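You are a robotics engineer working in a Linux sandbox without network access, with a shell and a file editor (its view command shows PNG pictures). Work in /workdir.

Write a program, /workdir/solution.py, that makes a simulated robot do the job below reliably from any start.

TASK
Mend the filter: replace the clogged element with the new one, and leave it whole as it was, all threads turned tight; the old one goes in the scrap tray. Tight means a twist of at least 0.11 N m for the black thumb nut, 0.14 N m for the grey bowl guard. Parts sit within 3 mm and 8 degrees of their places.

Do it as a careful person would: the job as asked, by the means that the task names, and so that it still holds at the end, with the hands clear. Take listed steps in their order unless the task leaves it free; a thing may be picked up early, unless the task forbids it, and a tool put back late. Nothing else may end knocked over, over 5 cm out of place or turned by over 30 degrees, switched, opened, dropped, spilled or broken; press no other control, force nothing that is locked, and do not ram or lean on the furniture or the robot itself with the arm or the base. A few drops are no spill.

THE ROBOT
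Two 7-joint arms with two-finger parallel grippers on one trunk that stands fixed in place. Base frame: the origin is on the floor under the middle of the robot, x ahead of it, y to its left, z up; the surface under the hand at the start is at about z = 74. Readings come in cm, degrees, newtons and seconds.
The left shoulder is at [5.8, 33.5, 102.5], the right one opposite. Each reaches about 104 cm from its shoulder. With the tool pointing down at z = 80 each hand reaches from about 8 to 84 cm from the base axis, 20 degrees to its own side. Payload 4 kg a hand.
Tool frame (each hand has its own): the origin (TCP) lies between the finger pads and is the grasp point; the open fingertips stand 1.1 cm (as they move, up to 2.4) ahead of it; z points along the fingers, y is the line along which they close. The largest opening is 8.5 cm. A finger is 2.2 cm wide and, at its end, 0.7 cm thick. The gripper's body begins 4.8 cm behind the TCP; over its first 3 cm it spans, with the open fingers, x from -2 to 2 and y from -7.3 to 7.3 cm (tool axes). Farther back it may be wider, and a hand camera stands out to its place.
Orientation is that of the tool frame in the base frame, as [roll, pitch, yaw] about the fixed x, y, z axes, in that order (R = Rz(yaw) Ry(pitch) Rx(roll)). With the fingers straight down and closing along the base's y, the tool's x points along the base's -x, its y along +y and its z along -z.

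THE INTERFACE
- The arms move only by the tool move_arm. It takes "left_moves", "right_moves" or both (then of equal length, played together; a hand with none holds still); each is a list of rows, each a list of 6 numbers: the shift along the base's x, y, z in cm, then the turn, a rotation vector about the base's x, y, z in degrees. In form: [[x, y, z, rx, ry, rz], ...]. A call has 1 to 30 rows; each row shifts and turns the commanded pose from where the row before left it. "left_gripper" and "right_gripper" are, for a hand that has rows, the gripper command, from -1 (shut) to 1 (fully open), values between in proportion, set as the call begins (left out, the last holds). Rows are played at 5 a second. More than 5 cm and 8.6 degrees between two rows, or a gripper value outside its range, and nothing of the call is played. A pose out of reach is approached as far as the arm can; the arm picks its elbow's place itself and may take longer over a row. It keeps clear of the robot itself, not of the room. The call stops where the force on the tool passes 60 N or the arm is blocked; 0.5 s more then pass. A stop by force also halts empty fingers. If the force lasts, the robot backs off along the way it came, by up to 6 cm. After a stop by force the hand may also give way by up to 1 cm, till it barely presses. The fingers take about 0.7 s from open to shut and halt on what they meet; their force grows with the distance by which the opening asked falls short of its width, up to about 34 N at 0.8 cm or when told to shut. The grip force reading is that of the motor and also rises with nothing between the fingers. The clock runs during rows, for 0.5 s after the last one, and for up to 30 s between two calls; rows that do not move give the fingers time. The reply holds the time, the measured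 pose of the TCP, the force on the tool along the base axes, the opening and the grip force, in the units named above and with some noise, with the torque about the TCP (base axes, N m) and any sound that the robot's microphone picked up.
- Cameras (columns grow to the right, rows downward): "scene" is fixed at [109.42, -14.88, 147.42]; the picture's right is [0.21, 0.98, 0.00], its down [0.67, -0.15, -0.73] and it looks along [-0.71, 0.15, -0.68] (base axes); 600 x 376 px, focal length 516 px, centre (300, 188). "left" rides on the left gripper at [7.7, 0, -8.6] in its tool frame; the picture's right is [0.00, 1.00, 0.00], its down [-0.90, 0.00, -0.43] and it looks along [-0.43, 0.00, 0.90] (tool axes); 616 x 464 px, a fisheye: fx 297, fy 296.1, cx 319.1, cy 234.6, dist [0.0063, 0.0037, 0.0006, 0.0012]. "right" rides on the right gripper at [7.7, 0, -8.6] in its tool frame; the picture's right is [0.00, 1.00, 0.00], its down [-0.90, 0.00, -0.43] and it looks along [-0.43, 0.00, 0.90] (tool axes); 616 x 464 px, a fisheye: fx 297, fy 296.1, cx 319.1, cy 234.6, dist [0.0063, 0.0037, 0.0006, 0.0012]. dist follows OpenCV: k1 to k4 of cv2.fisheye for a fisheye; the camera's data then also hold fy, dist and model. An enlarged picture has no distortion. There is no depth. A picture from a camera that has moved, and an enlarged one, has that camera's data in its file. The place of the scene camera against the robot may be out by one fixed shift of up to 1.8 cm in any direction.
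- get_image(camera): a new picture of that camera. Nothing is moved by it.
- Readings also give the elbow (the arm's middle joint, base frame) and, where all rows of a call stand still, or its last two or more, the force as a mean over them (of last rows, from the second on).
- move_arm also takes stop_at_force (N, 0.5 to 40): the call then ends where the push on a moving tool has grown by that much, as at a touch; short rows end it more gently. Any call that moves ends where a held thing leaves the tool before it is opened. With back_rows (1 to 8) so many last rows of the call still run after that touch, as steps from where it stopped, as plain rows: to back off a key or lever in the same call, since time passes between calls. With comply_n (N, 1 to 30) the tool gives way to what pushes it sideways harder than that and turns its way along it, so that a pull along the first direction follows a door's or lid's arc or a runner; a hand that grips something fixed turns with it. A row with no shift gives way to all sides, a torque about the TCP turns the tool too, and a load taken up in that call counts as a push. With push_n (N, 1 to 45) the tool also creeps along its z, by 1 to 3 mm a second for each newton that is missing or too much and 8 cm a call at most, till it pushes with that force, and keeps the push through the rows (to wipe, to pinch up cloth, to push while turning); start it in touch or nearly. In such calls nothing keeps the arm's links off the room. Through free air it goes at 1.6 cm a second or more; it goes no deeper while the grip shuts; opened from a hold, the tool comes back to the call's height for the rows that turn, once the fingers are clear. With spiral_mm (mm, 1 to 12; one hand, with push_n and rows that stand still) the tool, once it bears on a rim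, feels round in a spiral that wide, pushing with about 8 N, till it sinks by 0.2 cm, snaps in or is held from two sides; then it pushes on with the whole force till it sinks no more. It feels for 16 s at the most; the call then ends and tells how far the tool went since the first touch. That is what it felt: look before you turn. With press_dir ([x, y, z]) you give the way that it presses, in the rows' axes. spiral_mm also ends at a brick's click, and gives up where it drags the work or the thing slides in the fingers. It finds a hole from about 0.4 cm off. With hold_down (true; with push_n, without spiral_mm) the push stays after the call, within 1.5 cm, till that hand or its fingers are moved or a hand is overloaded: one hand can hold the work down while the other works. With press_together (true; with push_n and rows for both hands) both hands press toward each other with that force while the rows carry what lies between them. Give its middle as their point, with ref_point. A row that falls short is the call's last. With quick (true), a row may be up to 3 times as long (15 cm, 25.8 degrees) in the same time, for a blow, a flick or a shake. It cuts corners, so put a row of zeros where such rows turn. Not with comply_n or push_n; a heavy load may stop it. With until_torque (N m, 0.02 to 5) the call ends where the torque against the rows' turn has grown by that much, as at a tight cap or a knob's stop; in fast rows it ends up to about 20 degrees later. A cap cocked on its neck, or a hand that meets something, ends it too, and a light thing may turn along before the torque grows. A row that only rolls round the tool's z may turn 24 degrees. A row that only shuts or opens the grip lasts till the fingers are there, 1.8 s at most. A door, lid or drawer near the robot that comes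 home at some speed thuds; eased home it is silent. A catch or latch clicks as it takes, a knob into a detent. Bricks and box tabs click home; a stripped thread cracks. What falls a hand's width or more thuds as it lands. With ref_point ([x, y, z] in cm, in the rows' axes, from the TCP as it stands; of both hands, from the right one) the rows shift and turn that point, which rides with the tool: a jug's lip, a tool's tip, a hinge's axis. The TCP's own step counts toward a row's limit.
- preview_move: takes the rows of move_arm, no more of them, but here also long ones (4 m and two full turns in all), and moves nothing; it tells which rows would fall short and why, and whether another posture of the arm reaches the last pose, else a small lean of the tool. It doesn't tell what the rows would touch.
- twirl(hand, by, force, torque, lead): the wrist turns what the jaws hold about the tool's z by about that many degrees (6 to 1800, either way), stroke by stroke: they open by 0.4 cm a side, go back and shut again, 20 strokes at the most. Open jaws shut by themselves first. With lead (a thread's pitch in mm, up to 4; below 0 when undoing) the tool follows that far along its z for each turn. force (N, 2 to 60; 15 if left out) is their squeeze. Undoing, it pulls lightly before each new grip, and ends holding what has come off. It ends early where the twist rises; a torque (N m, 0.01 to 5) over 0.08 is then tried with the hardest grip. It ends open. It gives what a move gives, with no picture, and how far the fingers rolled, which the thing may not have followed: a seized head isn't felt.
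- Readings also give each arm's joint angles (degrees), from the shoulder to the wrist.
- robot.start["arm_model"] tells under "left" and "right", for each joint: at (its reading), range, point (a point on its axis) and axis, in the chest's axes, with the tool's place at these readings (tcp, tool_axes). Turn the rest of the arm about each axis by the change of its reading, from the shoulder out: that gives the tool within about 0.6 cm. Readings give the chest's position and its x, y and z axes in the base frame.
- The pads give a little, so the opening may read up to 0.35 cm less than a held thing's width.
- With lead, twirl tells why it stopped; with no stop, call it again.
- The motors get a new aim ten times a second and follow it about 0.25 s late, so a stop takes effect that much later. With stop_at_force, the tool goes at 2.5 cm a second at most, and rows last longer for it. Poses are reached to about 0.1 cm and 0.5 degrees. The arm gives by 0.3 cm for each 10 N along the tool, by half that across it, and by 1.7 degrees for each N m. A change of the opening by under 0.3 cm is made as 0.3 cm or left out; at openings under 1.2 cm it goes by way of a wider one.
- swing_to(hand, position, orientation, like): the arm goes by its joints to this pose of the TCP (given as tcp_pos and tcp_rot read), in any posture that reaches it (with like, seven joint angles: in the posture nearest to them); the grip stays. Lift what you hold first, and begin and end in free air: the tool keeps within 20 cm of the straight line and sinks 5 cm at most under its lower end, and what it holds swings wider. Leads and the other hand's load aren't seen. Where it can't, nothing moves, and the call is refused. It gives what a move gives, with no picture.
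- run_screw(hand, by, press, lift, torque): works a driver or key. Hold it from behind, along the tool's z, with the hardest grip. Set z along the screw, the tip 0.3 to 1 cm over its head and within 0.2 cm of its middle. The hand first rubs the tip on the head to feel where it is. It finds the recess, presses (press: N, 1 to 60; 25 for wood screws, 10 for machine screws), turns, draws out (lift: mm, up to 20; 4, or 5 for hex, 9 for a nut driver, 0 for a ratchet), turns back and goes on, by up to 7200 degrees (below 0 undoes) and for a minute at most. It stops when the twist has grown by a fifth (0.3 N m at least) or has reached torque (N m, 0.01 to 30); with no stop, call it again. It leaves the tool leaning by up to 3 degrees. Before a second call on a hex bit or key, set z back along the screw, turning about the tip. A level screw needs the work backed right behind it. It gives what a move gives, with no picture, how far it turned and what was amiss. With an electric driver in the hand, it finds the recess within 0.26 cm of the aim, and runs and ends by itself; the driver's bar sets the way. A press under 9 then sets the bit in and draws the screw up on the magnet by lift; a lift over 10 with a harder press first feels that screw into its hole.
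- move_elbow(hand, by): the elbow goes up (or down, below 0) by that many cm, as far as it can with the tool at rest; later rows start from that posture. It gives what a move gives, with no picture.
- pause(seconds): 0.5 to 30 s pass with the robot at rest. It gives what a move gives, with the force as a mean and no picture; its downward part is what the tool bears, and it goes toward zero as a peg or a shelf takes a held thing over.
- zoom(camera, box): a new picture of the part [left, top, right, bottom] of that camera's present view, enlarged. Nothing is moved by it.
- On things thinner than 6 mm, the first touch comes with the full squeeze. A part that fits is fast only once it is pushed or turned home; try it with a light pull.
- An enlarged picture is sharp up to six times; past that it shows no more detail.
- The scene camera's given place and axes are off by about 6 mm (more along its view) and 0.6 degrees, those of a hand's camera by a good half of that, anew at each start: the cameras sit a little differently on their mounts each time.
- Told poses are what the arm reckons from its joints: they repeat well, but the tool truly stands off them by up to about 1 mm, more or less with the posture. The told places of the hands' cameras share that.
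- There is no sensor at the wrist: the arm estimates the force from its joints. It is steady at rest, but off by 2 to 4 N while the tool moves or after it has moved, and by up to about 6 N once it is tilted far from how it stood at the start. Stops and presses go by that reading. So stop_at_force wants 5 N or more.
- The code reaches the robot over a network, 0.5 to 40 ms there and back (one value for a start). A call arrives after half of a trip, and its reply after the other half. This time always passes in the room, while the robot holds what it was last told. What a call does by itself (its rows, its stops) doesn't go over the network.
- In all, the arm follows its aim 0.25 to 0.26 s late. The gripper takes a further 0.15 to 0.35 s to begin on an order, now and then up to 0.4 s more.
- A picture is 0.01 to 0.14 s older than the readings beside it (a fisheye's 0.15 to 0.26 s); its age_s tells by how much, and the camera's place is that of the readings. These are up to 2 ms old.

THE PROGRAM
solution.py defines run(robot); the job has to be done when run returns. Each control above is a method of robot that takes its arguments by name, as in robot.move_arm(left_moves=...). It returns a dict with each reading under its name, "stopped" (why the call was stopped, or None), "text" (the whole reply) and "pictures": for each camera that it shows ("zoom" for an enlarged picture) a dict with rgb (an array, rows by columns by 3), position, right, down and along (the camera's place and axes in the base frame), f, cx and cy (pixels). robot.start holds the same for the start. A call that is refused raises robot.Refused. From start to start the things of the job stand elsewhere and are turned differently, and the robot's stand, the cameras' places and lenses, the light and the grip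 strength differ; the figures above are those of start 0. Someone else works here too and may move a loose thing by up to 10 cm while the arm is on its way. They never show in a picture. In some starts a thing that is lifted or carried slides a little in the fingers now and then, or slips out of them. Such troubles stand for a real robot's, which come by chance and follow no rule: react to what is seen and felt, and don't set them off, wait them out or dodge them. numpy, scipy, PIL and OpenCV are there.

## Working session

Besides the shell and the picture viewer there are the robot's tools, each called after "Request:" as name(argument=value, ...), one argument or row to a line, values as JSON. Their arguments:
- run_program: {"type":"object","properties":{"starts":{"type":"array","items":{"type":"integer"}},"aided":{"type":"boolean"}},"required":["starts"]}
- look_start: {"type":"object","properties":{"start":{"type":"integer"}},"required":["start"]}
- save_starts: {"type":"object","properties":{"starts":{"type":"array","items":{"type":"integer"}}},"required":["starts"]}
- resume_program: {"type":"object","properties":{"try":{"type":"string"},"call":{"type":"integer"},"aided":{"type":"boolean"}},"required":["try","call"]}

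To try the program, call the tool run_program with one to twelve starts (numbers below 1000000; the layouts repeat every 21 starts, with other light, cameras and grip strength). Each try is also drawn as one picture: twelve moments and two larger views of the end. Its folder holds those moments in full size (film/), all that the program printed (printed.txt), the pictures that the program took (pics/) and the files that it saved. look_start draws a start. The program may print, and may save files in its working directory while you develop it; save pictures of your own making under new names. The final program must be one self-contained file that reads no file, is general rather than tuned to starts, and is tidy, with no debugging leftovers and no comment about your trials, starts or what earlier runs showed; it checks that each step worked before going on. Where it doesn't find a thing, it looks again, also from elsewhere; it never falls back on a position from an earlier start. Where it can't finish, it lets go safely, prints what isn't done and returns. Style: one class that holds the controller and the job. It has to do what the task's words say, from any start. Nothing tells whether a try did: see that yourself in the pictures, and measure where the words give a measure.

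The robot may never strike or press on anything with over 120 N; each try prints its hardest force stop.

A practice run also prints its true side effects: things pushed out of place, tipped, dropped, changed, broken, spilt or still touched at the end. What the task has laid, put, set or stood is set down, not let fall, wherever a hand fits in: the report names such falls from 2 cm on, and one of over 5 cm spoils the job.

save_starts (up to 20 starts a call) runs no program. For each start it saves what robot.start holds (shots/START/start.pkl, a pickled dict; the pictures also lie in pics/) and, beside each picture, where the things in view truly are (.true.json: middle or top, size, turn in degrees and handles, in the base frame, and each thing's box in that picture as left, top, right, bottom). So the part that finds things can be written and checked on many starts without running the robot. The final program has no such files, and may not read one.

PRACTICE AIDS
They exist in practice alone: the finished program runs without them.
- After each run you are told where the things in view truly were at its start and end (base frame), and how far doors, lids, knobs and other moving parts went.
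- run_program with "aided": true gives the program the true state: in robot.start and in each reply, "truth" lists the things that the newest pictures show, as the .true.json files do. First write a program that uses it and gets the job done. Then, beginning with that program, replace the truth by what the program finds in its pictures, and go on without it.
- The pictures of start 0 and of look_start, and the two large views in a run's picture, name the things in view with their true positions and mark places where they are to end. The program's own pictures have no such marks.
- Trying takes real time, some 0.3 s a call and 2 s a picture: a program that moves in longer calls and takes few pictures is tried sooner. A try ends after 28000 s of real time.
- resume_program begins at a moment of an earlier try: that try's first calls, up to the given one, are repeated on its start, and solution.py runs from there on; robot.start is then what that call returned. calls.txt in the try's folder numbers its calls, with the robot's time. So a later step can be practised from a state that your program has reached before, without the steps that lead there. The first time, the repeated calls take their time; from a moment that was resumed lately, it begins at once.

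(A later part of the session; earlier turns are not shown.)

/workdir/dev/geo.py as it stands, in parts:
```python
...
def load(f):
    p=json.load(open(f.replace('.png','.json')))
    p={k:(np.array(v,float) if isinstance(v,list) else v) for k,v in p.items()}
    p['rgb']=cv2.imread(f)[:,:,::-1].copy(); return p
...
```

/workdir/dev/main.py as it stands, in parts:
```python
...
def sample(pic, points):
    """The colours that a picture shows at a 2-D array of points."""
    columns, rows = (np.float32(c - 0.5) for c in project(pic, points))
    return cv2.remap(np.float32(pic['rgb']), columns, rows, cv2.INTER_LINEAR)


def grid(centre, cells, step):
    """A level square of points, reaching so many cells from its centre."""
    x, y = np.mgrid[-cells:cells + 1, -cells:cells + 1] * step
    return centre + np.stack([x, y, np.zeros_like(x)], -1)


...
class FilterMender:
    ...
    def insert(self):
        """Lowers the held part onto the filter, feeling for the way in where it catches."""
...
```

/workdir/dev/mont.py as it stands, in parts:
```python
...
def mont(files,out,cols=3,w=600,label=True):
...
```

View /workdir/pics/m.png

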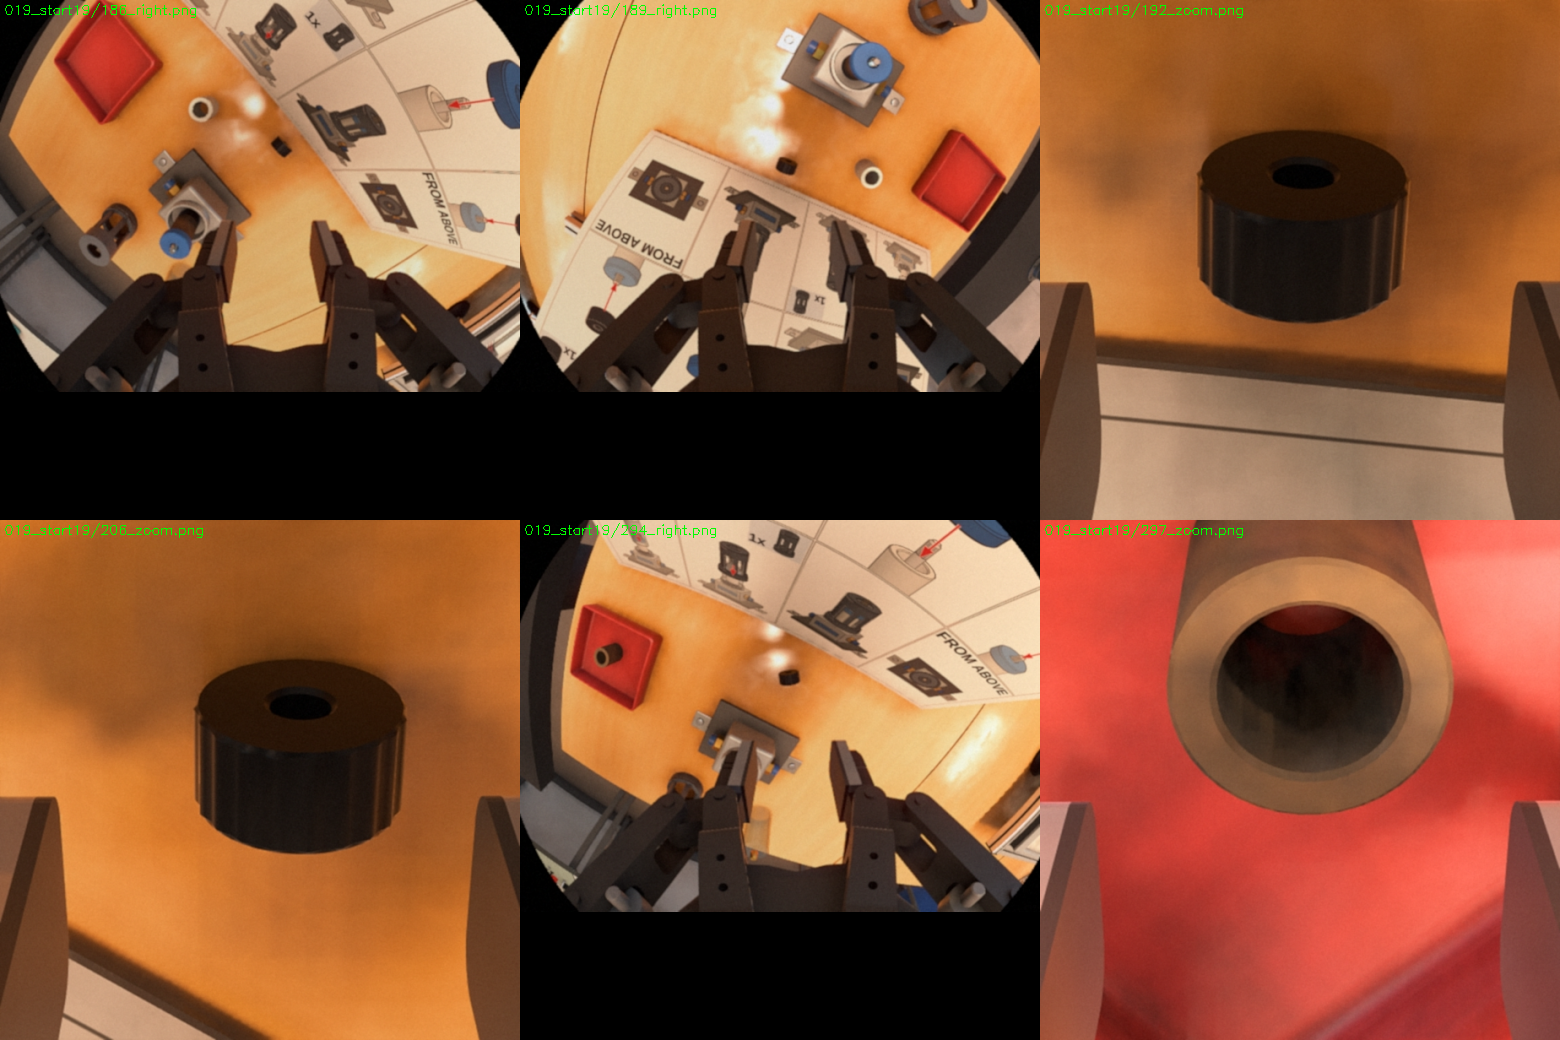

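```bash
cd /workdir; cut -c1-200 runs/019_start8/dev.txt | grep -v best_posture; cat runs/019_start8/printed.txt
```

```text
   7.0 find_filter -> ..  
  10.6 measure bowl guard [65.8  -7.76 78.76] -> [65.89 -7.63 78.54]  
  14.0 measure bowl guard [65.8  -7.76 78.76] -> [65.81 -7.94 78.38]  
  17.7 measure bowl guard [65.8  -7.76 78.76] -> [65.64 -7.82 78.54]  
  21.3 measure bowl guard [65.8  -7.76 78.76] -> [65.7  -7.62 78.49]  
  25.9    stop [65.71 -7.72 88.93] [0.0, -0.8, 2.0] 2.95 stopped in row 8 (right hand): the force on the tool changed by as much as was asked; the commanded pose now lies on the row's line, as far alo
  26.6 calibrate -> .. (array([65.77, -7.74, 74.04]), array([ 7.68,  0.01, -8.93]), array([0.26, 0.07, 0.02])) 
  26.6 spot new element .. [65.77 -7.74 74.04] -> [75.73 -9.54 74.04]  
  26.6 find_tray .. [65.77 -7.74 74.04] -> True [53.02  9.26 74.04] 
  30.4 measure bowl guard [65.77 -7.74 79.1 ] -> [65.76 -7.76 78.76]  
  30.4 find_on_filter bowl guard -> [65.77 -7.74 78.72] ('gap', array([ 0.  , -0.  , -0.08])) 
  66.9 unscrew bowl guard [65.77 -7.74 78.72] -> None  
  66.9 take_hold bowl guard [65.79 -7.73 79.43] -> None (array([-0.01, -0.  ,  6.8 ]), 4.76, 25.2) 
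  68.8 parking_place bowl guard -> [52.77 -7.74 74.04]  
  74.3    stop [52.73 -7.71 80.71] [0.3, -0.8, 0.9] 4.76 stopped in row 7 (right hand): the force on the tool changed by as much as was asked; the commanded pose now lies on the row's line, as far alo
  74.3 sink [52.77 -7.74 74.04] 148.72 0 -> -0.13  
  75.4 release -> None  
  76.7 measure bowl guard [52.77 -7.74 74.04] -> [52.86 -7.75 73.86]  
  80.8 measure filter cover [65.77 -7.74 78.94] -> [65.71 -7.74 78.66]  
  80.8 find_on_filter filter cover -> [65.72 -7.75 78.64] ('gap', array([-0.05, -0.02,  0.  ])) 
  87.8 take_hold filter cover [65.72 -7.75 78.64] -> None (array([ 0.03, -0.  ,  6.65]), 3.96, 26.0) 
  89.6 parking_place filter cover -> [ 60.77 -19.74  74.04]  
  94.8 sink [ 60.77 -19.74  74.04] 149.03 0 -> -1.0  
  94.8 parking_place filter cover -> [ 65.77 -20.74  74.04]  
 102.0    stop [ 65.8  -20.65  80.36] [0.2, -0.6, 0.9] 3.92 stopped in row 7 (right hand): the force on the tool changed by as much as was asked; the commanded pose now lies on the row's line, as far 
 102.0 sink [ 65.77 -20.74  74.04] 146.99 0 -> -0.33  
 103.1 release -> None  
 104.6 measure filter cover [ 65.77 -20.74  74.04] -> [ 65.78 -20.73  73.92]  
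 109.3 spot filter cover .. [ 65.79 -20.61  73.71] -> [ 65.79 -20.73  74.04]  
 111.5 measure filter cover [ 65.79 -20.73  74.04] -> [ 65.79 -20.72  73.91]  
 119.4 take_hold filter cover [ 65.73 -20.68  74.04] -> None (array([ 0.01, -0.  ,  6.61]), 3.92, 26.3) 
 119.4 parking_place filter cover -> [ 65.77 -20.74  74.04]  
 122.5    stop [ 65.82 -20.7   80.64] [0.3, -0.7, 0.7] 3.92 stopped in row 7 (right hand): the force on the tool changed by as much as was asked; the commanded pose now lies on the row's line, as far 
 122.5 sink [ 65.77 -20.74  74.04] 146.99 0 -> -0.01  
 123.8 release -> None  
 125.3 measure filter cover [ 65.77 -20.74  74.04] -> [ 65.91 -20.76  73.88]  
 130.1 measure thumb nut [65.77 -7.74 84.24] -> [65.74 -7.75 83.83]  
 130.1 find_on_filter thumb nut -> [65.75 -7.76 83.8 ] ('gap', array([-0.02, -0.02, -0.14])) 
 245.1 unscrew thumb nut [65.75 -7.76 83.8 ] -> None  
 245.1 take_hold thumb nut [65.79 -7.74 84.81] -> None (array([ 0.  , -0.  ,  2.55]), 2.24, 25.6) 
 245.8 parking_place thumb nut -> [61.77  2.76 74.04]  
 251.1    stop [61.77  2.78 76.43] [0.7, -0.5, -0.9] 2.24 stopped in row 7 (right hand): the force on the tool changed by as much as was asked; the commanded pose now lies on the row's line, as far al
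 251.1 sink [61.77  2.76 74.04] 137.92 0 -> -0.16  
 252.2 release -> None  
 253.6 measure thumb nut [61.77  2.76 74.04] -> [61.75  2.82 73.95]  
 258.4 measure baffle [65.77 -7.74 83.34] -> [65.72 -7.73 82.91]  
 258.4 find_on_filter baffle -> [65.67 -7.68 83.04] ('gap', array([-0.1 ,  0.05,  0.  ])) 
 261.8 take_hold baffle [65.67 -7.68 83.04] -> None (array([0. , 0. , 2.5]), 3.08, 25.7) 
 262.9 parking_place baffle -> [ 54.27 -18.74  74.04]  
 269.3    stop [ 54.26 -18.77  76.52] [0.3, -0.2, 1.1] 3.08 stopped in row 7 (right hand): the force on the tool changed by as much as was asked; the commanded pose now lies on the row's line, as far 
 269.3 sink [ 54.27 -18.74  74.04] 76.91 0 -> -0.02  
 270.4 release -> None  
 271.5 measure baffle [ 54.27 -18.74  74.04] -> [ 54.21 -18.83  73.91]  
 277.1 measure clogged element [65.77 -7.74 80.14] -> [65.69 -7.79 79.71]  
 277.1 find_on_filter clogged element -> [65.71 -7.72 79.84] ('gap', array([-0.06,  0.01,  0.  ])) 
 283.2 take_hold clogged element [65.71 -7.72 79.84] -> None (array([ 0.03, -0.  ,  3.41]), 2.48, 25.7) 
 287.3 find_tray .. [53.02  9.26 74.04] -> True [53.02  9.26 74.04] 
 292.1    stop [53.02  9.24 77.85] [0.1, -0.2, -0.5] 2.48 stopped in row 7 (right hand): the force on the tool changed by as much as was asked; the commanded pose now lies on the row's line, as far al
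 292.1 sink [53.02  9.26 74.44] 72.14 0 -> -0.0  
 293.2 release -> None  
 294.6 measure clogged element [53.02  9.26 74.44] -> [53.03  9.23 74.33]  
 296.4 find_tray .. [53.02  9.26 74.04] -> True [53.02  9.26 74.04] 
 299.8 spot new element .. [75.73 -9.54 74.04] -> [75.97 -9.66 74.04]  
 304.3 measure new element [75.97 -9.66 74.04] -> None  
 309.4 spot new element .. [75.97 -9.66 74.04] -> [ 74.17 -16.26  74.04]  
 312.7 measure new element [ 74.17 -16.26  74.04] -> [ 74.18 -16.3   73.89]  
 319.2 take_hold new element [ 74.24 -16.3   74.04] -> None (array([-0.18,  0.  ,  3.48]), 2.48, 25.8) 
 319.2 ERROR ADDED new element [0.12 0.28 0.  ]
 329.1    stop [65.48 -7.67 83.29] [3.1, -1.4, -0.2] 2.48 stopped in row 15 (right hand): the force on the tool changed by as much as was asked; the commanded pose now lies on the row's line, as far a
 329.1 sink [65.77 -7.74 79.84] -0.86 7.0 -> -0.0  
 330.2 release -> None  
 332.6 measure new element [65.77 -7.74 80.14] -> [65.73 -7.68 79.83]  
 332.6 find_on_filter new element -> [65.74 -7.68 79.84] ('gap', array([-0.03,  0.05,  0.  ])) 
 337.0 spot baffle .. [ 54.26 -18.76  74.02] -> [ 54.26 -18.76  74.04]  
 340.6 measure baffle [ 54.26 -18.76  74.04] -> [ 54.2  -18.82  73.93]  
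 346.5 take_hold baffle [ 54.25 -18.78  74.04] -> None (array([-0.  ,  0.  ,  2.49]), 3.0, 26.1) 
 346.5 ERROR ADDED baffle [ 0.01 -0.17  0.  ]
 355.8    stop [65.85 -7.69 87.08] [0.3, 0.3, 1.0] 3.0 stopped in row 6 (right hand): the force on the tool changed by as much as was asked; the commanded pose now lies on the row's line, as far along
 355.8 sink [65.77 -7.74 83.04] 113.23 0 -> 1.55  
 359.4    stop [65.78 -7.7  85.52] [0.6, 0.9, 0.1] 3.0 stopped in row 2 (right hand): it sank and bears again, or is held from two sides; the commanded pose is now the measured one {'the right tool we
 360.5 release -> None  
 362.8 measure baffle [65.77 -7.74 83.34] -> [65.77 -7.78 82.89]  
 362.8 find_on_filter baffle -> [65.74 -7.7  83.04] ('gap', array([-0.02,  0.03,  0.  ])) 
 366.4 spot thumb nut .. [61.77  2.78 73.88] -> [61.77  2.9  74.04]  
 369.2 measure thumb nut [61.77  2.9  74.04] -> [61.74  2.81 74.  ]  
 373.8 take_hold thumb nut [61.73  2.84 74.04] -> None (array([-0.  ,  0.  ,  2.59]), 2.24, 26.1) 
 373.8 ERROR ADDED thumb nut [-0.05  0.16  0.  ]
 380.2    stop [65.75 -7.74 87.13] [3.3, 0.9, 0.4] 2.28 stopped in row 6 (right hand): the force on the tool changed by as much as was asked; the commanded pose now lies on the row's line, as far alon
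 380.2 sink [65.77 -7.74 84.54] 113.23 0 -> 0.0  
 381.5 release -> None  
 383.9 measure thumb nut [65.77 -7.74 84.24] -> [65.74 -7.73 84.46]  
 383.9 find_on_filter thumb nut -> [65.75 -7.74 84.44] ('gap', array([-0.02, -0.01,  0.5 ])) 
 518.3 tighten thumb nut [65.75 -7.74 84.44] -> None (array([65.76, -7.76, 86.58]), 70.0, 3) 
 520.5 measure thumb nut [65.77 -7.74 84.24] -> [65.76 -7.71 83.82]  
 520.5 find_on_filter thumb nut -> [65.78 -7.72 83.85] ('gap', array([ 0.01,  0.02, -0.09])) 
 524.5 spot filter cover .. [ 65.84 -20.68  74.03] -> [ 65.96 -20.68  74.04]  
 527.0 measure filter cover [ 65.96 -20.68  74.04] -> [ 65.98 -20.75  73.94]  
 534.7 take_hold filter cover [ 66.02 -20.78  74.04] -> None (array([-0. , -0. ,  6.6]), 3.92, 26.2) 
 534.7 ERROR ADDED filter cover [0.17 0.19 0.  ]
 538.7    stop [ 65.94 -16.7   93.09] [-0.3, -0.7, -0.4] 2.52 stopped in row 7 (right hand): the held thing left the tool; the commanded pose is now the measured one {'heard': 'thud'}
 542.2 spot filter cover .. [ 66.1  -16.9   74.04] -> [ 65.86 -17.86  74.04]  
 544.9 measure filter cover [ 65.86 -17.86  74.04] -> [ 65.8  -17.8   73.92]  
 552.7 take_hold filter cover [ 65.86 -17.77  74.04] -> None (array([-0.06,  0.  ,  6.64]), 4.0, 25.4) 
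 552.7 ERROR ADDED filter cover [ 0.25 -0.04  0.  ]
 562.7    stop [65.82 -7.81 86.51] [-0.8, 1.5, 0.1] 4.0 stopped in row 16 (right hand): the force on the tool changed by as much as was asked; the commanded pose now lies on the row's line, as far alo
 562.7 sink [65.77 -7.74 78.64] 113.23 0 -> 1.23  
 579.8    stop [65.85 -7.8  86.47] [-1.1, 5.8, 5.9] 4.0  {'the right tool went since the first touch': [0.04, 0.01, -0.04]}
 596.6    stop [65.69 -7.49 86.35] [-1.2, -0.5, 5.7] 3.96  {'the right tool went since the first touch': [-0.18, 0.32, -0.14]}
 613.3    stop [65.65 -7.47 86.23] [-0.6, 0.5, 6.5] 3.96  {'the right tool went since the first touch': [-0.02, 0.03, -0.1]}
 613.3 parking_place filter cover -> [ 65.77 -20.74  74.04]  
 620.1    stop [ 65.82 -20.89  80.62] [0.8, -0.2, -0.8] 3.96 stopped in row 7 (right hand): the force on the tool changed by as much as was asked; the commanded pose now lies on the row's line, as far
 620.1 sink [ 65.77 -20.74  74.04] 101.99 0 -> -0.06  
 621.2 release -> None  
 622.7 measure filter cover [ 65.77 -20.74  74.04] -> [ 65.78 -21.06  73.9 ]  
 627.2 spot filter cover .. [ 65.68 -20.68  73.98] -> [ 65.68 -20.8   74.04]  
 629.5 measure filter cover [ 65.68 -20.8   74.04] -> [ 65.78 -21.1   73.87]  
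 637.5 take_hold filter cover [ 65.77 -21.01  74.04] -> None (array([-0.07, -0.  ,  6.62]), 3.96, 25.6) 
 637.5 ERROR ADDED filter cover [-0.24 -0.06  0.  ]
 647.6    stop [65.72 -7.54 86.37] [0.2, -2.9, -0.7] 3.96 stopped in row 16 (right hand): the force on the tool changed by as much as was asked; the commanded pose now lies on the row's line, as far a
 647.6 sink [65.77 -7.74 78.64] 113.23 0 -> 1.11  
 665.5    stop [65.61 -7.62 85.29] [3.8, -3.0, 7.1] 3.96  {'the right tool went since the first touch': [-0.12, -0.07, 0.0]}
 667.0 release -> None  
 669.6 measure filter cover [65.77 -7.74 78.94] -> [65.7  -7.64 78.55]  
 669.6 find_on_filter filter cover -> [65.67 -7.59 78.64] ('gap', array([-0.09,  0.15,  0.  ])) 
 672.5 spot bowl guard .. [52.73 -7.71 73.91] -> [52.85 -7.71 74.04]  
 675.0 measure bowl guard [52.85 -7.71 74.04] -> [52.84 -7.75 73.89]  
 682.3 take_hold bowl guard [52.79 -7.67 74.04] -> None (array([-0.02,  0.  ,  6.83]), 4.76, 25.8) 
 682.3 ERROR ADDED bowl guard [ 0.03 -0.17  0.  ]
 691.4    stop [65.96 -7.69 91.84] [0.2, 0.4, 1.2] 4.76 stopped in row 9 (right hand): the force on the tool changed by as much as was asked; the commanded pose now lies on the row's line, as far alon
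 691.4 sink [65.77 -7.74 79.2 ] 113.23 0 -> 5.81  
 708.5    stop [65.83 -7.76 91.85] [0.3, 0.4, 6.1] 4.76  {'the right tool went since the first touch': [-0.12, -0.08, 0.01]}
 712.7    stop [65.78 -7.95 90.9 ] [0.1, -0.3, -0.7] 4.76 stopped in row 2 (right hand): it sank and bears again, or is held from two sides; the commanded pose is now the measured one {'the right tool
 723.1    stop [65.74 -7.74 86.07] [0.0, -0.7, 0.3] 4.76 stopped in row 2 (right hand): it sank and bears again, or is held from two sides; the commanded pose is now the measured one {'the right tool 
 724.5 release -> None  
 726.9 measure bowl guard [65.77 -7.74 79.1 ] -> [65.72 -7.69 79.18]  
 726.9 find_on_filter bowl guard -> [65.74 -7.75 79.08] ('gap', array([-0.02, -0.01,  0.28])) 
 788.6 tighten bowl guard [65.74 -7.75 79.08] -> None (array([65.78, -7.73, 85.71]), 41.0, 2) 
 791.2 measure bowl guard [65.77 -7.74 79.1 ] -> [65.75 -7.83 78.57]  
 791.2 find_on_filter bowl guard -> [65.78 -7.74 78.74] ('gap', array([ 0.01, -0.  , -0.06])) 
The filter cover: it did not come to stand on a level surface.
The new element: it is no longer where it was seen.
The filter cover: it slipped out of the fingers.
The filter cover: it does not go in.
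Done: the new element is in, the threads are tight, the old element is in the tray.
```

```bash
cd /workdir; for s in 2 6 17; do echo == $s; grep -A7 "ERROR ADDED" runs/019_start$s/dev.txt | grep -v -e best_posture -e measure -e spot -e release | cut -c1-420 | sed 's/stopped in row.*{/{/' ; done
```

```text
== 2
 282.2 ERROR ADDED new element [ 0.25 -0.17  0.  ]
 290.3    stop [57.11 -4.04 83.67] [-0.4, -1.4, 0.8] 2.44 stopped in row 14 (right hand): the force on the tool changed by as much as was asked; the commanded pose now lies on the row's line, as far along as  
 290.3 sink [56.99 -3.96 79.86] 119.9 0 -> 0.44  
 308.1    stop [56.92 -3.95 83.2 ] [6.4, -4.1, 6.9] 2.44  {'the right tool went since the first touch': [-0.16, 0.08, 0.01]}
 311.8 find_on_filter new element -> [56.98 -3.89 79.86] ('gap', array([-0.02,  0.08,  0.  ])) 
--
 333.6 ERROR ADDED baffle [0.14 0.1  0.  ]
 342.9    stop [56.97 -3.98 85.94] [0.5, 1.6, -1.5] 3.0 stopped in row 8 (right hand): the force on the tool changed by as much as was asked; the commanded pose now lies on the row's line, as far along as t 
 342.9 sink [56.99 -3.96 83.06] 119.9 0 -> 0.45  
 360.2    stop [56.91 -3.99 85.49] [4.5, 2.0, 7.4] 3.0  {'the right tool went since the first touch': [-0.04, 0.0, 0.0]}
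 364.1 find_on_filter baffle -> [56.96 -4.   83.06] ('gap', array([-0.04, -0.04,  0.  ])) 
--
 377.1 ERROR ADDED thumb nut [-0.12  0.12  0.  ]
 382.7    stop [56.91 -3.82 87.2 ] [3.7, 0.6, -1.7] 2.29 stopped in row 5 (right hand): the force on the tool changed by as much as was asked; the commanded pose now lies on the row's line, as far along as t 
 382.7 sink [56.99 -3.96 84.56] 119.9 0 -> 0.02  
 386.1 find_on_filter thumb nut -> [57.   -3.96 84.42] ('gap', array([0.  , 0.  , 0.46])) 
 510.3 tighten thumb nut [57.   -3.96 84.42] -> None (array([56.96, -3.92, 86.56]), 168.0, 3) 
--
 525.9 ERROR ADDED filter cover [-0.18  0.17  0.  ]
 540.2    stop [56.82 -3.85 86.46] [2.4, -0.4, 1.6] 4.0 stopped in row 16 (right hand): the force on the tool changed by as much as was asked; the commanded pose now lies on the row's line, as far along as  
 540.2 sink [56.99 -3.96 78.66] 119.9 0 -> 1.22  
 557.3    stop [56.83 -3.89 86.41] [7.0, -0.2, 7.4] 4.0  {'the right tool went since the first touch': [-0.01, -0.04, -0.04]}
 567.8 find_on_filter filter cover -> [56.91 -3.94 78.66] ('gap', array([-0.08,  0.02,  0.  ])) 
--
 579.3 ERROR ADDED bowl guard [0.14 0.1  0.  ]
 589.6    stop [57.02 -4.09 86.86] [2.4, 1.0, -0.2] 4.77 stopped in row 20 (right hand): the force on the tool changed by as much as was asked; the commanded pose now lies on the row's line, as far along as  
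 589.6 sink [56.99 -3.96 79.22] 119.9 0 -> 0.81  
 596.5 find_on_filter bowl guard -> [57.   -3.96 79.13] ('gap', array([0.  , 0.  , 0.31])) 
 658.1 tighten bowl guard [57.   -3.96 79.13] -> None (array([57.  , -3.97, 85.67]), 41.0, 2) 
== 6
 286.0 ERROR ADDED new element [-0.28 -0.12  0.  ]
 294.2    stop [62.32 -4.46 84.21] [0.3, -0.5, 1.4] 2.43 stopped in row 14 (right hand): the force on the tool changed by as much as was asked; the commanded pose now lies on the row's line, as far along as  
 294.2 sink [62.22 -4.23 79.89] 66.02 14.0 -> 0.71  
 303.3 find_on_filter new element -> [62.25 -4.16 79.89] ('gap', array([0.03, 0.07, 0.  ])) 
--
 314.6 ERROR ADDED baffle [-0.03 -0.17  0.  ]
 323.3    stop [62.3  -4.12 87.1 ] [0.3, -0.5, 1.1] 3.0 stopped in row 6 (right hand): the force on the tool changed by as much as was asked; the commanded pose now lies on the row's line, as far along as t 
 323.3 sink [62.22 -4.23 83.09] 117.25 0 -> 1.53  
 330.3 find_on_filter baffle -> [62.21 -4.13 83.09] ('gap', array([-0.01,  0.1 ,  0.  ])) 
--
 343.6 ERROR ADDED thumb nut [-0.04  0.16  0.  ]
 351.9    stop [62.16 -4.11 87.03] [2.9, 2.0, -2.8] 2.28 stopped in row 6 (right hand): the force on the tool changed by as much as was asked; the commanded pose now lies on the row's line, as far along as t 
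 351.9 sink [62.22 -4.23 84.59] 117.25 0 -> -0.03  
 355.8 find_on_filter thumb nut -> [62.22 -4.23 84.46] ('gap', array([0.  , 0.  , 0.47])) 
 482.0 tighten thumb nut [62.22 -4.23 84.46] -> None (array([62.28, -4.24, 86.47]), 139.0, 3) 
--
 498.7 ERROR ADDED filter cover [0.05 0.24 0.  ]
 512.3    stop [62.05 -4.18 85.23] [1.4, 1.3, 0.5] 3.95 stopped in row 18 (right hand): the force on the tool changed by as much as was asked; the commanded pose now lies on the row's line, as far along as  
 512.3 sink [62.22 -4.23 78.69] 117.25 0 -> 0.03  
 515.8 find_on_filter filter cover -> [62.12 -4.2  78.69] ('gap', array([-0.1 ,  0.03,  0.  ])) 
--
 529.2 ERROR ADDED bowl guard [ 0.13 -0.11  0.  ]
 536.5    stop [62.35 -4.21 90.99] [0.5, -0.5, -0.4] 4.71 stopped in row 12 (right hand): the force on the tool changed by as much as was asked; the commanded pose now lies on the row's line, as far along as  
 536.5 sink [62.22 -4.23 79.25] 117.25 0 -> 4.95  
 553.7    stop [62.36 -4.07 90.99] [-1.3, 0.5, 8.8] 4.71  {'the right tool went since the first touch': [-0.01, 0.13, -0.01]}
== 17
 283.3 ERROR ADDED new element [-0.25 -0.17  0.  ]
 293.7    stop [ 65.81 -14.74  83.61] [-0.3, -1.0, 0.5] 2.49 stopped in row 15 (right hand): the force on the tool changed by as much as was asked; the commanded pose now lies on the row's line, as far along as  
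 293.7 sink [ 65.76 -14.9   79.85] 107.04 0 -> 0.35  
 310.8    stop [ 65.72 -14.76  83.13] [-0.9, -6.8, 10.4] 2.49  {'the right tool went since the first touch': [-0.07, -0.03, -0.48]}
 314.8 find_on_filter new element -> [ 65.73 -14.81  79.85] ('gap', array([-0.03,  0.1 ,  0.  ])) 
--
 328.0 ERROR ADDED baffle [0.01 0.17 0.  ]
 337.7    stop [ 65.67 -14.81  85.5 ] [-0.4, 0.2, 2.2] 3.08 stopped in row 9 (right hand): the force on the tool changed by as much as was asked; the commanded pose now lies on the row's line, as far along as t 
 337.7 sink [ 65.76 -14.9   83.05] 107.04 0 -> 0.0  
 341.1 find_on_filter baffle -> [ 65.69 -14.9   83.05] ('gap', array([-0.07,  0.  ,  0.  ])) 
--
 353.2 ERROR ADDED thumb nut [-0.17 -0.    0.  ]
 361.9    stop [ 65.71 -14.71  87.11] [-0.3, -0.8, 1.2] 2.24 stopped in row 6 (right hand): the force on the tool changed by as much as was asked; the commanded pose now lies on the row's line, as far along as t 
 361.9 sink [ 65.76 -14.9   84.55] 107.04 0 -> -0.01  
 365.3 find_on_filter thumb nut -> [ 65.77 -14.9   84.44] ('gap', array([0.01, 0.  , 0.49])) 
 491.4 tighten thumb nut [ 65.77 -14.9   84.44] -> None (array([ 65.75, -14.85,  86.51]), 93.0, 3) 
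--
 505.7 ERROR ADDED filter cover [0.25 0.   0.  ]
 516.1    stop [ 65.8  -15.21  90.58] [-0.8, -0.6, 1.2] 3.95 stopped in row 8 (right hand): the force on the tool changed by as much as was asked; the commanded pose now lies on the row's line, as far along as t 
 516.1 sink [ 65.76 -14.9   78.65] 107.04 0 -> 5.3  
 531.9 find_on_filter filter cover -> [ 65.71 -14.81  78.65] ('gap', array([-0.05,  0.09,  0.  ])) 
--
 544.9 ERROR ADDED bowl guard [ 0.17 -0.04  0.  ]
 554.1    stop [ 65.9  -15.03  90.92] [-0.9, -0.3, 1.1] 4.77 stopped in row 11 (right hand): the force on the tool changed by as much as was asked; the commanded pose now lies on the row's line, as far along as  
 554.1 sink [ 65.76 -14.9   79.21] 107.04 0 -> 4.91  
```

```bash
cd /workdir; R=runs/019_start7/pics; ls $R | grep png | tail -48 | head -12 | tr '\n' ' '; F=$(ls $R/*_right.png | tail -45 | head -6); python3 dev/mont.py 3 616 $F; cat dev/data.py dev/geo.py dev/mont.py
```

```text
392_zoom.png 395_right.png 398_zoom.png 410_right.png 413_right.png 415_right.png 417_right.png 419_right.png 421_right.png 423_right.png 425_right.png 427_right.png import json,glob,numpy as np,sys
sys.path.insert(0,'/workdir/dev')
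from geo import load
from scipy.spatial.transform import Rotation as Rot
RUNS=sorted(glob.glob('/workdir/runs/01[78]_start*'),key=lambda s:int(s.split('start')[1]))
def entries(run):
    fs=sorted(glob.glob(run+'/pics/*.png'))[3:]
    L=json.load(open(run+'/log.json'))
    for f,e in zip(fs,L):
        e['file']=f; e['R']=Rot.from_euler('xyz',e['rot'],degrees=True).as_matrix(); e['p']=np.array(e['p'])
        e['T']={t['name']:t for t in (e['truth'] or []) if 'centre' in t}
    return L
import numpy as np, cv2, json, glob
def load(f):
    p=json.load(open(f.replace('.png','.json')))
    p={k:(np.array(v,float) if isinstance(v,list) else v) for k,v in p.items()}
    p['rgb']=cv2.imread(f)[:,:,::-1].copy(); return p
def project(p,X):
    d=np.asarray(X,float)-p['position']; x,y,z=d@p['right'],d@p['down'],d@p['along']
    if p.get('model')=='fisheye':
        r=np.hypot(x,y)+1e-9; th=np.arctan2(r,z); k=p['dist']
        t=th*(1+k[0]*th**2+k[1]*th**4+k[2]*th**6+k[3]*th**8)
        return np.stack([p['cx']+p['f']*t*x/r,p['cy']+p['fy']*t*y/r],-1)
    return np.stack([p['cx']+p['f']*x/z,p['cy']+p['f']*y/z],-1)
def plan(p,c,z,half,res):
    g=np.arange(-half,half+res/2,res); X,Y=np.meshgrid(c[0]+g,c[1]+g)
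    uv=project(p,np.stack([X,Y,np.full_like(X,z)],-1)).astype(np.float32)
    return cv2.remap(p['rgb'],uv[...,0]-.5,uv[...,1]-.5,cv2.INTER_LINEAR)
import sys,cv2,numpy as np
def mont(files,out,cols=3,w=600,label=True):
    ims=[]
    for f in files:
        im=cv2.imread(f) if isinstance(f,str) else f
        s=w/im.shape[1]; im=cv2.resize(im,None,fx=s,fy=s,interpolation=cv2.INTER_AREA if s<1 else cv2.INTER_CUBIC)
        if label and isinstance(f,str): cv2.putText(im,'/'.join(f.split('/')[-3::2]),(4,14),0,0.45,(0,255,0),1)
        ims.append(im[:,:w])
    rows=[]
    for i in range(0,len(ims),cols):
        r=ims[i:i+cols]; h=max(x.shape[0] for x in r)
        r=[cv2.copyMakeBorder(x,0,h-x.shape[0],0,w-x.shape[1],0) for x in r]
        while len(r)<cols: r.append(np.zeros_like(r[0]))
        rows.append(np.hstack(r))
    cv2.imwrite(out,np.vstack(rows))
if __name__=='__main__':
    mont(sys.argv[3:],'/workdir/pics/m.png',int(sys.argv[1]),int(sys.argv[2]))
```

View /workdir/pics/m.png

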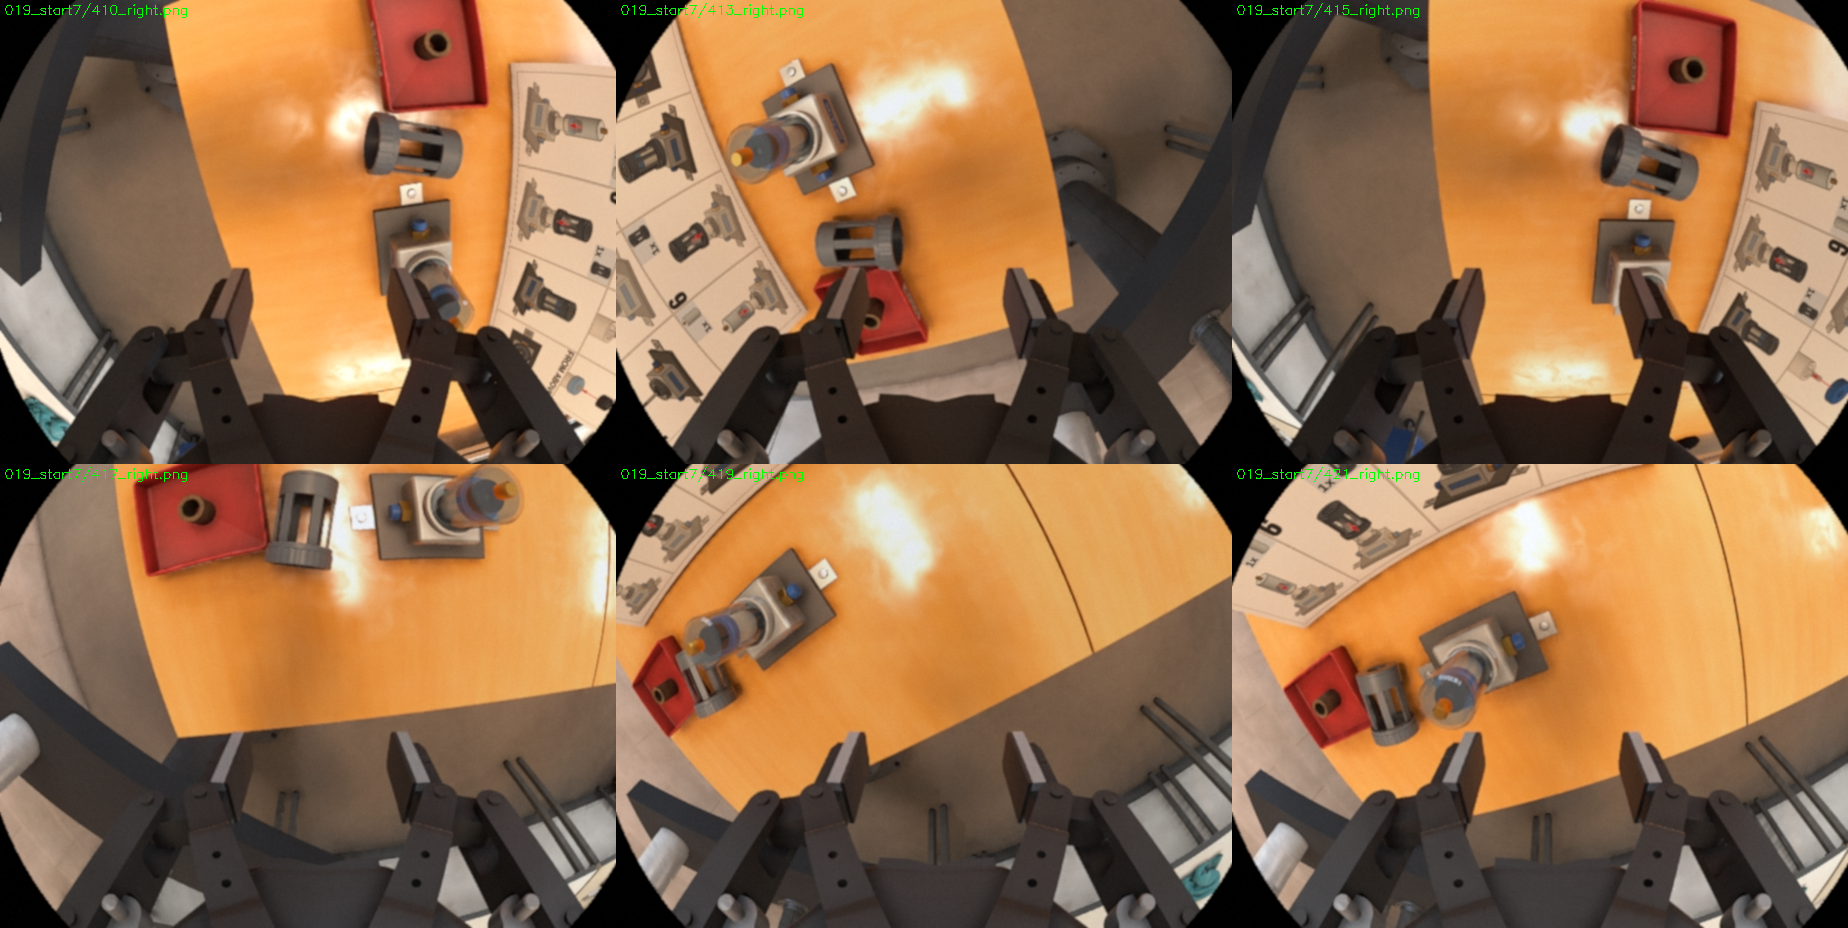

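```bash
cd /workdir; python3 - <<'E'
import json,glob
run='runs/019_start1'
P=json.load(open(run+'/pics.json')); fs=sorted(glob.glob(run+'/pics/*.png'))[3:]
import subprocess
print(len(P),len(fs))
L=[l for l in open(run+'/dev.txt') if ' measure ' in l]
z=[f for f in fs if 'zoom' in f]
sel=[f for f,l in zip(z,L) if 'baffle' in l or 'nut' in l]
print(sel)
subprocess.run(['python3','dev/mont.py','5','380',*sel[:10]])
E
python3 -c "
import json
for t in json.load(open('shots/3/pics/000_scene.true.json')): print(t)" | cut -c1-330
```

```text
39 39
['runs/019_start1/pics/085_zoom.png', 'runs/019_start1/pics/165_zoom.png', 'runs/019_start1/pics/171_zoom.png', 'runs/019_start1/pics/184_zoom.png', 'runs/019_start1/pics/235_zoom.png', 'runs/019_start1/pics/250_zoom.png', 'runs/019_start1/pics/258_zoom.png', 'runs/019_start1/pics/275_zoom.png', 'runs/019_start1/pics/347_zoom.png']
time_s
things
```

View /workdir/pics/m.png

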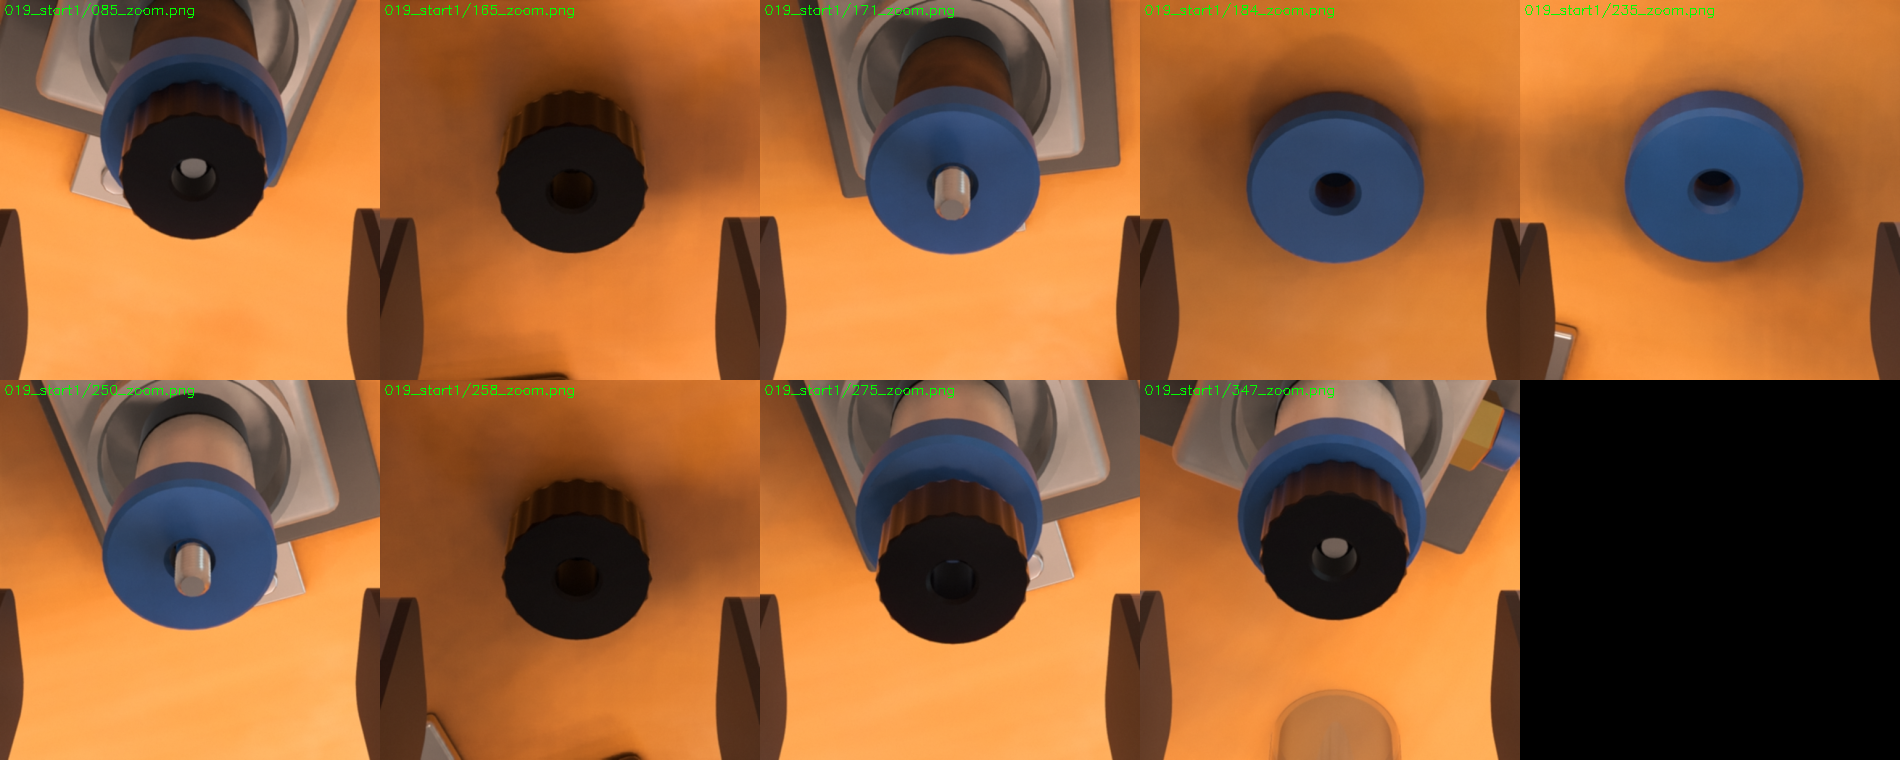

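```bash
cd /workdir; cat > dev/ds.py <<'E'
import json,glob,cv2,numpy as np
def pics(run):
    P=json.load(open(run+'/pics.json')); fs=sorted(glob.glob(run+'/pics/*.png'))[3:]
    out=[]
    for p,f in zip(P[::-1],fs[::-1]):
        p={k:(np.array(v,float) if isinstance(v,list) and k!='truth' else v) for k,v in p.items()}
        p['file']=f; p['rgb']=cv2.imread(f)[:,:,::-1].copy(); out.append(p)
    return out[::-1]
E
cat > dev/t7.py <<'E'
import sys; sys.path.insert(0,'/workdir/dev')
from main import *; from ds import pics; from mont import mont
P=[p for p in pics('runs/019_start7') if p['clock']>572]
ims=[]
for p in P[:4]:
    pl=sample(p,grid(np.array([57.3,7.5,76.6]),150,0.05)); im=np.uint8(pl[...,::-1]).copy()
    for k in range(0,301,20): im[k,:6]=0; im[:6,k]=0
    ims.append(im); print(p['position'])
mont(ims,'pics/m.png',4,450)
E
python3 dev/t7.py; python3 -c "
import json
for t in json.load(open('shots/3/pics/000_scene.true.json'))['things']: print(t)" | cut -c1-330
```

```text
[ 48.10052203   6.06178704 102.39255458]
[ 56.20766697  -7.9912821  102.34832006]
[ 46.96773489   5.13308002 102.38256774]
[ 55.21906071   4.32590252 102.41837907]
{'name': 'new element', 'centre': [57.4, -10.5, 75.6], 'size': [2.5, 2.5, 3.2], 'yaw': -70.0, 'tilt': 0, 'foot_top_z': [74.0, 77.2], 'box': [281, 287, 297, 312]}
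{'name': 'clear filter cover', 'centre': [62.2, 2.8, 83.0], 'size': [4.0, 4.0, 8.8], 'yaw': -45.0, 'tilt': 0, 'foot_top_z': [78.6, 87.4], 'box': [348, 211, 373, 254]}
{'name': 'grey bowl guard', 'centre': [62.2, 2.8, 82.7], 'size': [5.6, 5.6, 7.8], 'yaw': -45.0, 'tilt': 0, 'foot_top_z': [78.8, 86.6], 'box': [343, 208, 378, 264]}
{'name': 'clogged element', 'centre': [62.2, 2.8, 81.4], 'size': [2.5, 2.5, 3.2], 'yaw': -45.0, 'tilt': 0, 'foot_top_z': [79.8, 83.0], 'box': [353, 237, 368, 253]}
{'name': 'scrap tray', 'top': [49.5, 19.8, 74.4], 'size': [11.4, 9.4], 'yaw': -45.0}
{'name': 'scrap tray', 'centre': [49.5, 19.8, 75.4], 'size': [12.0, 10.0, 2.8], 'yaw': -45.0, 'tilt': 0, 'foot_top_z': [74.0, 76.8], 'box': [321, 171, 380, 219]}
{'name': 'leaflet', 'centre': [79.8, 17.6, 87.3], 'size': [42.0, 19.3, 26.5], 'yaw': -39.0, 'tilt': 0, 'foot_top_z': [74.0, 100.5], 'box': [391, 78, 600, 376]}
```

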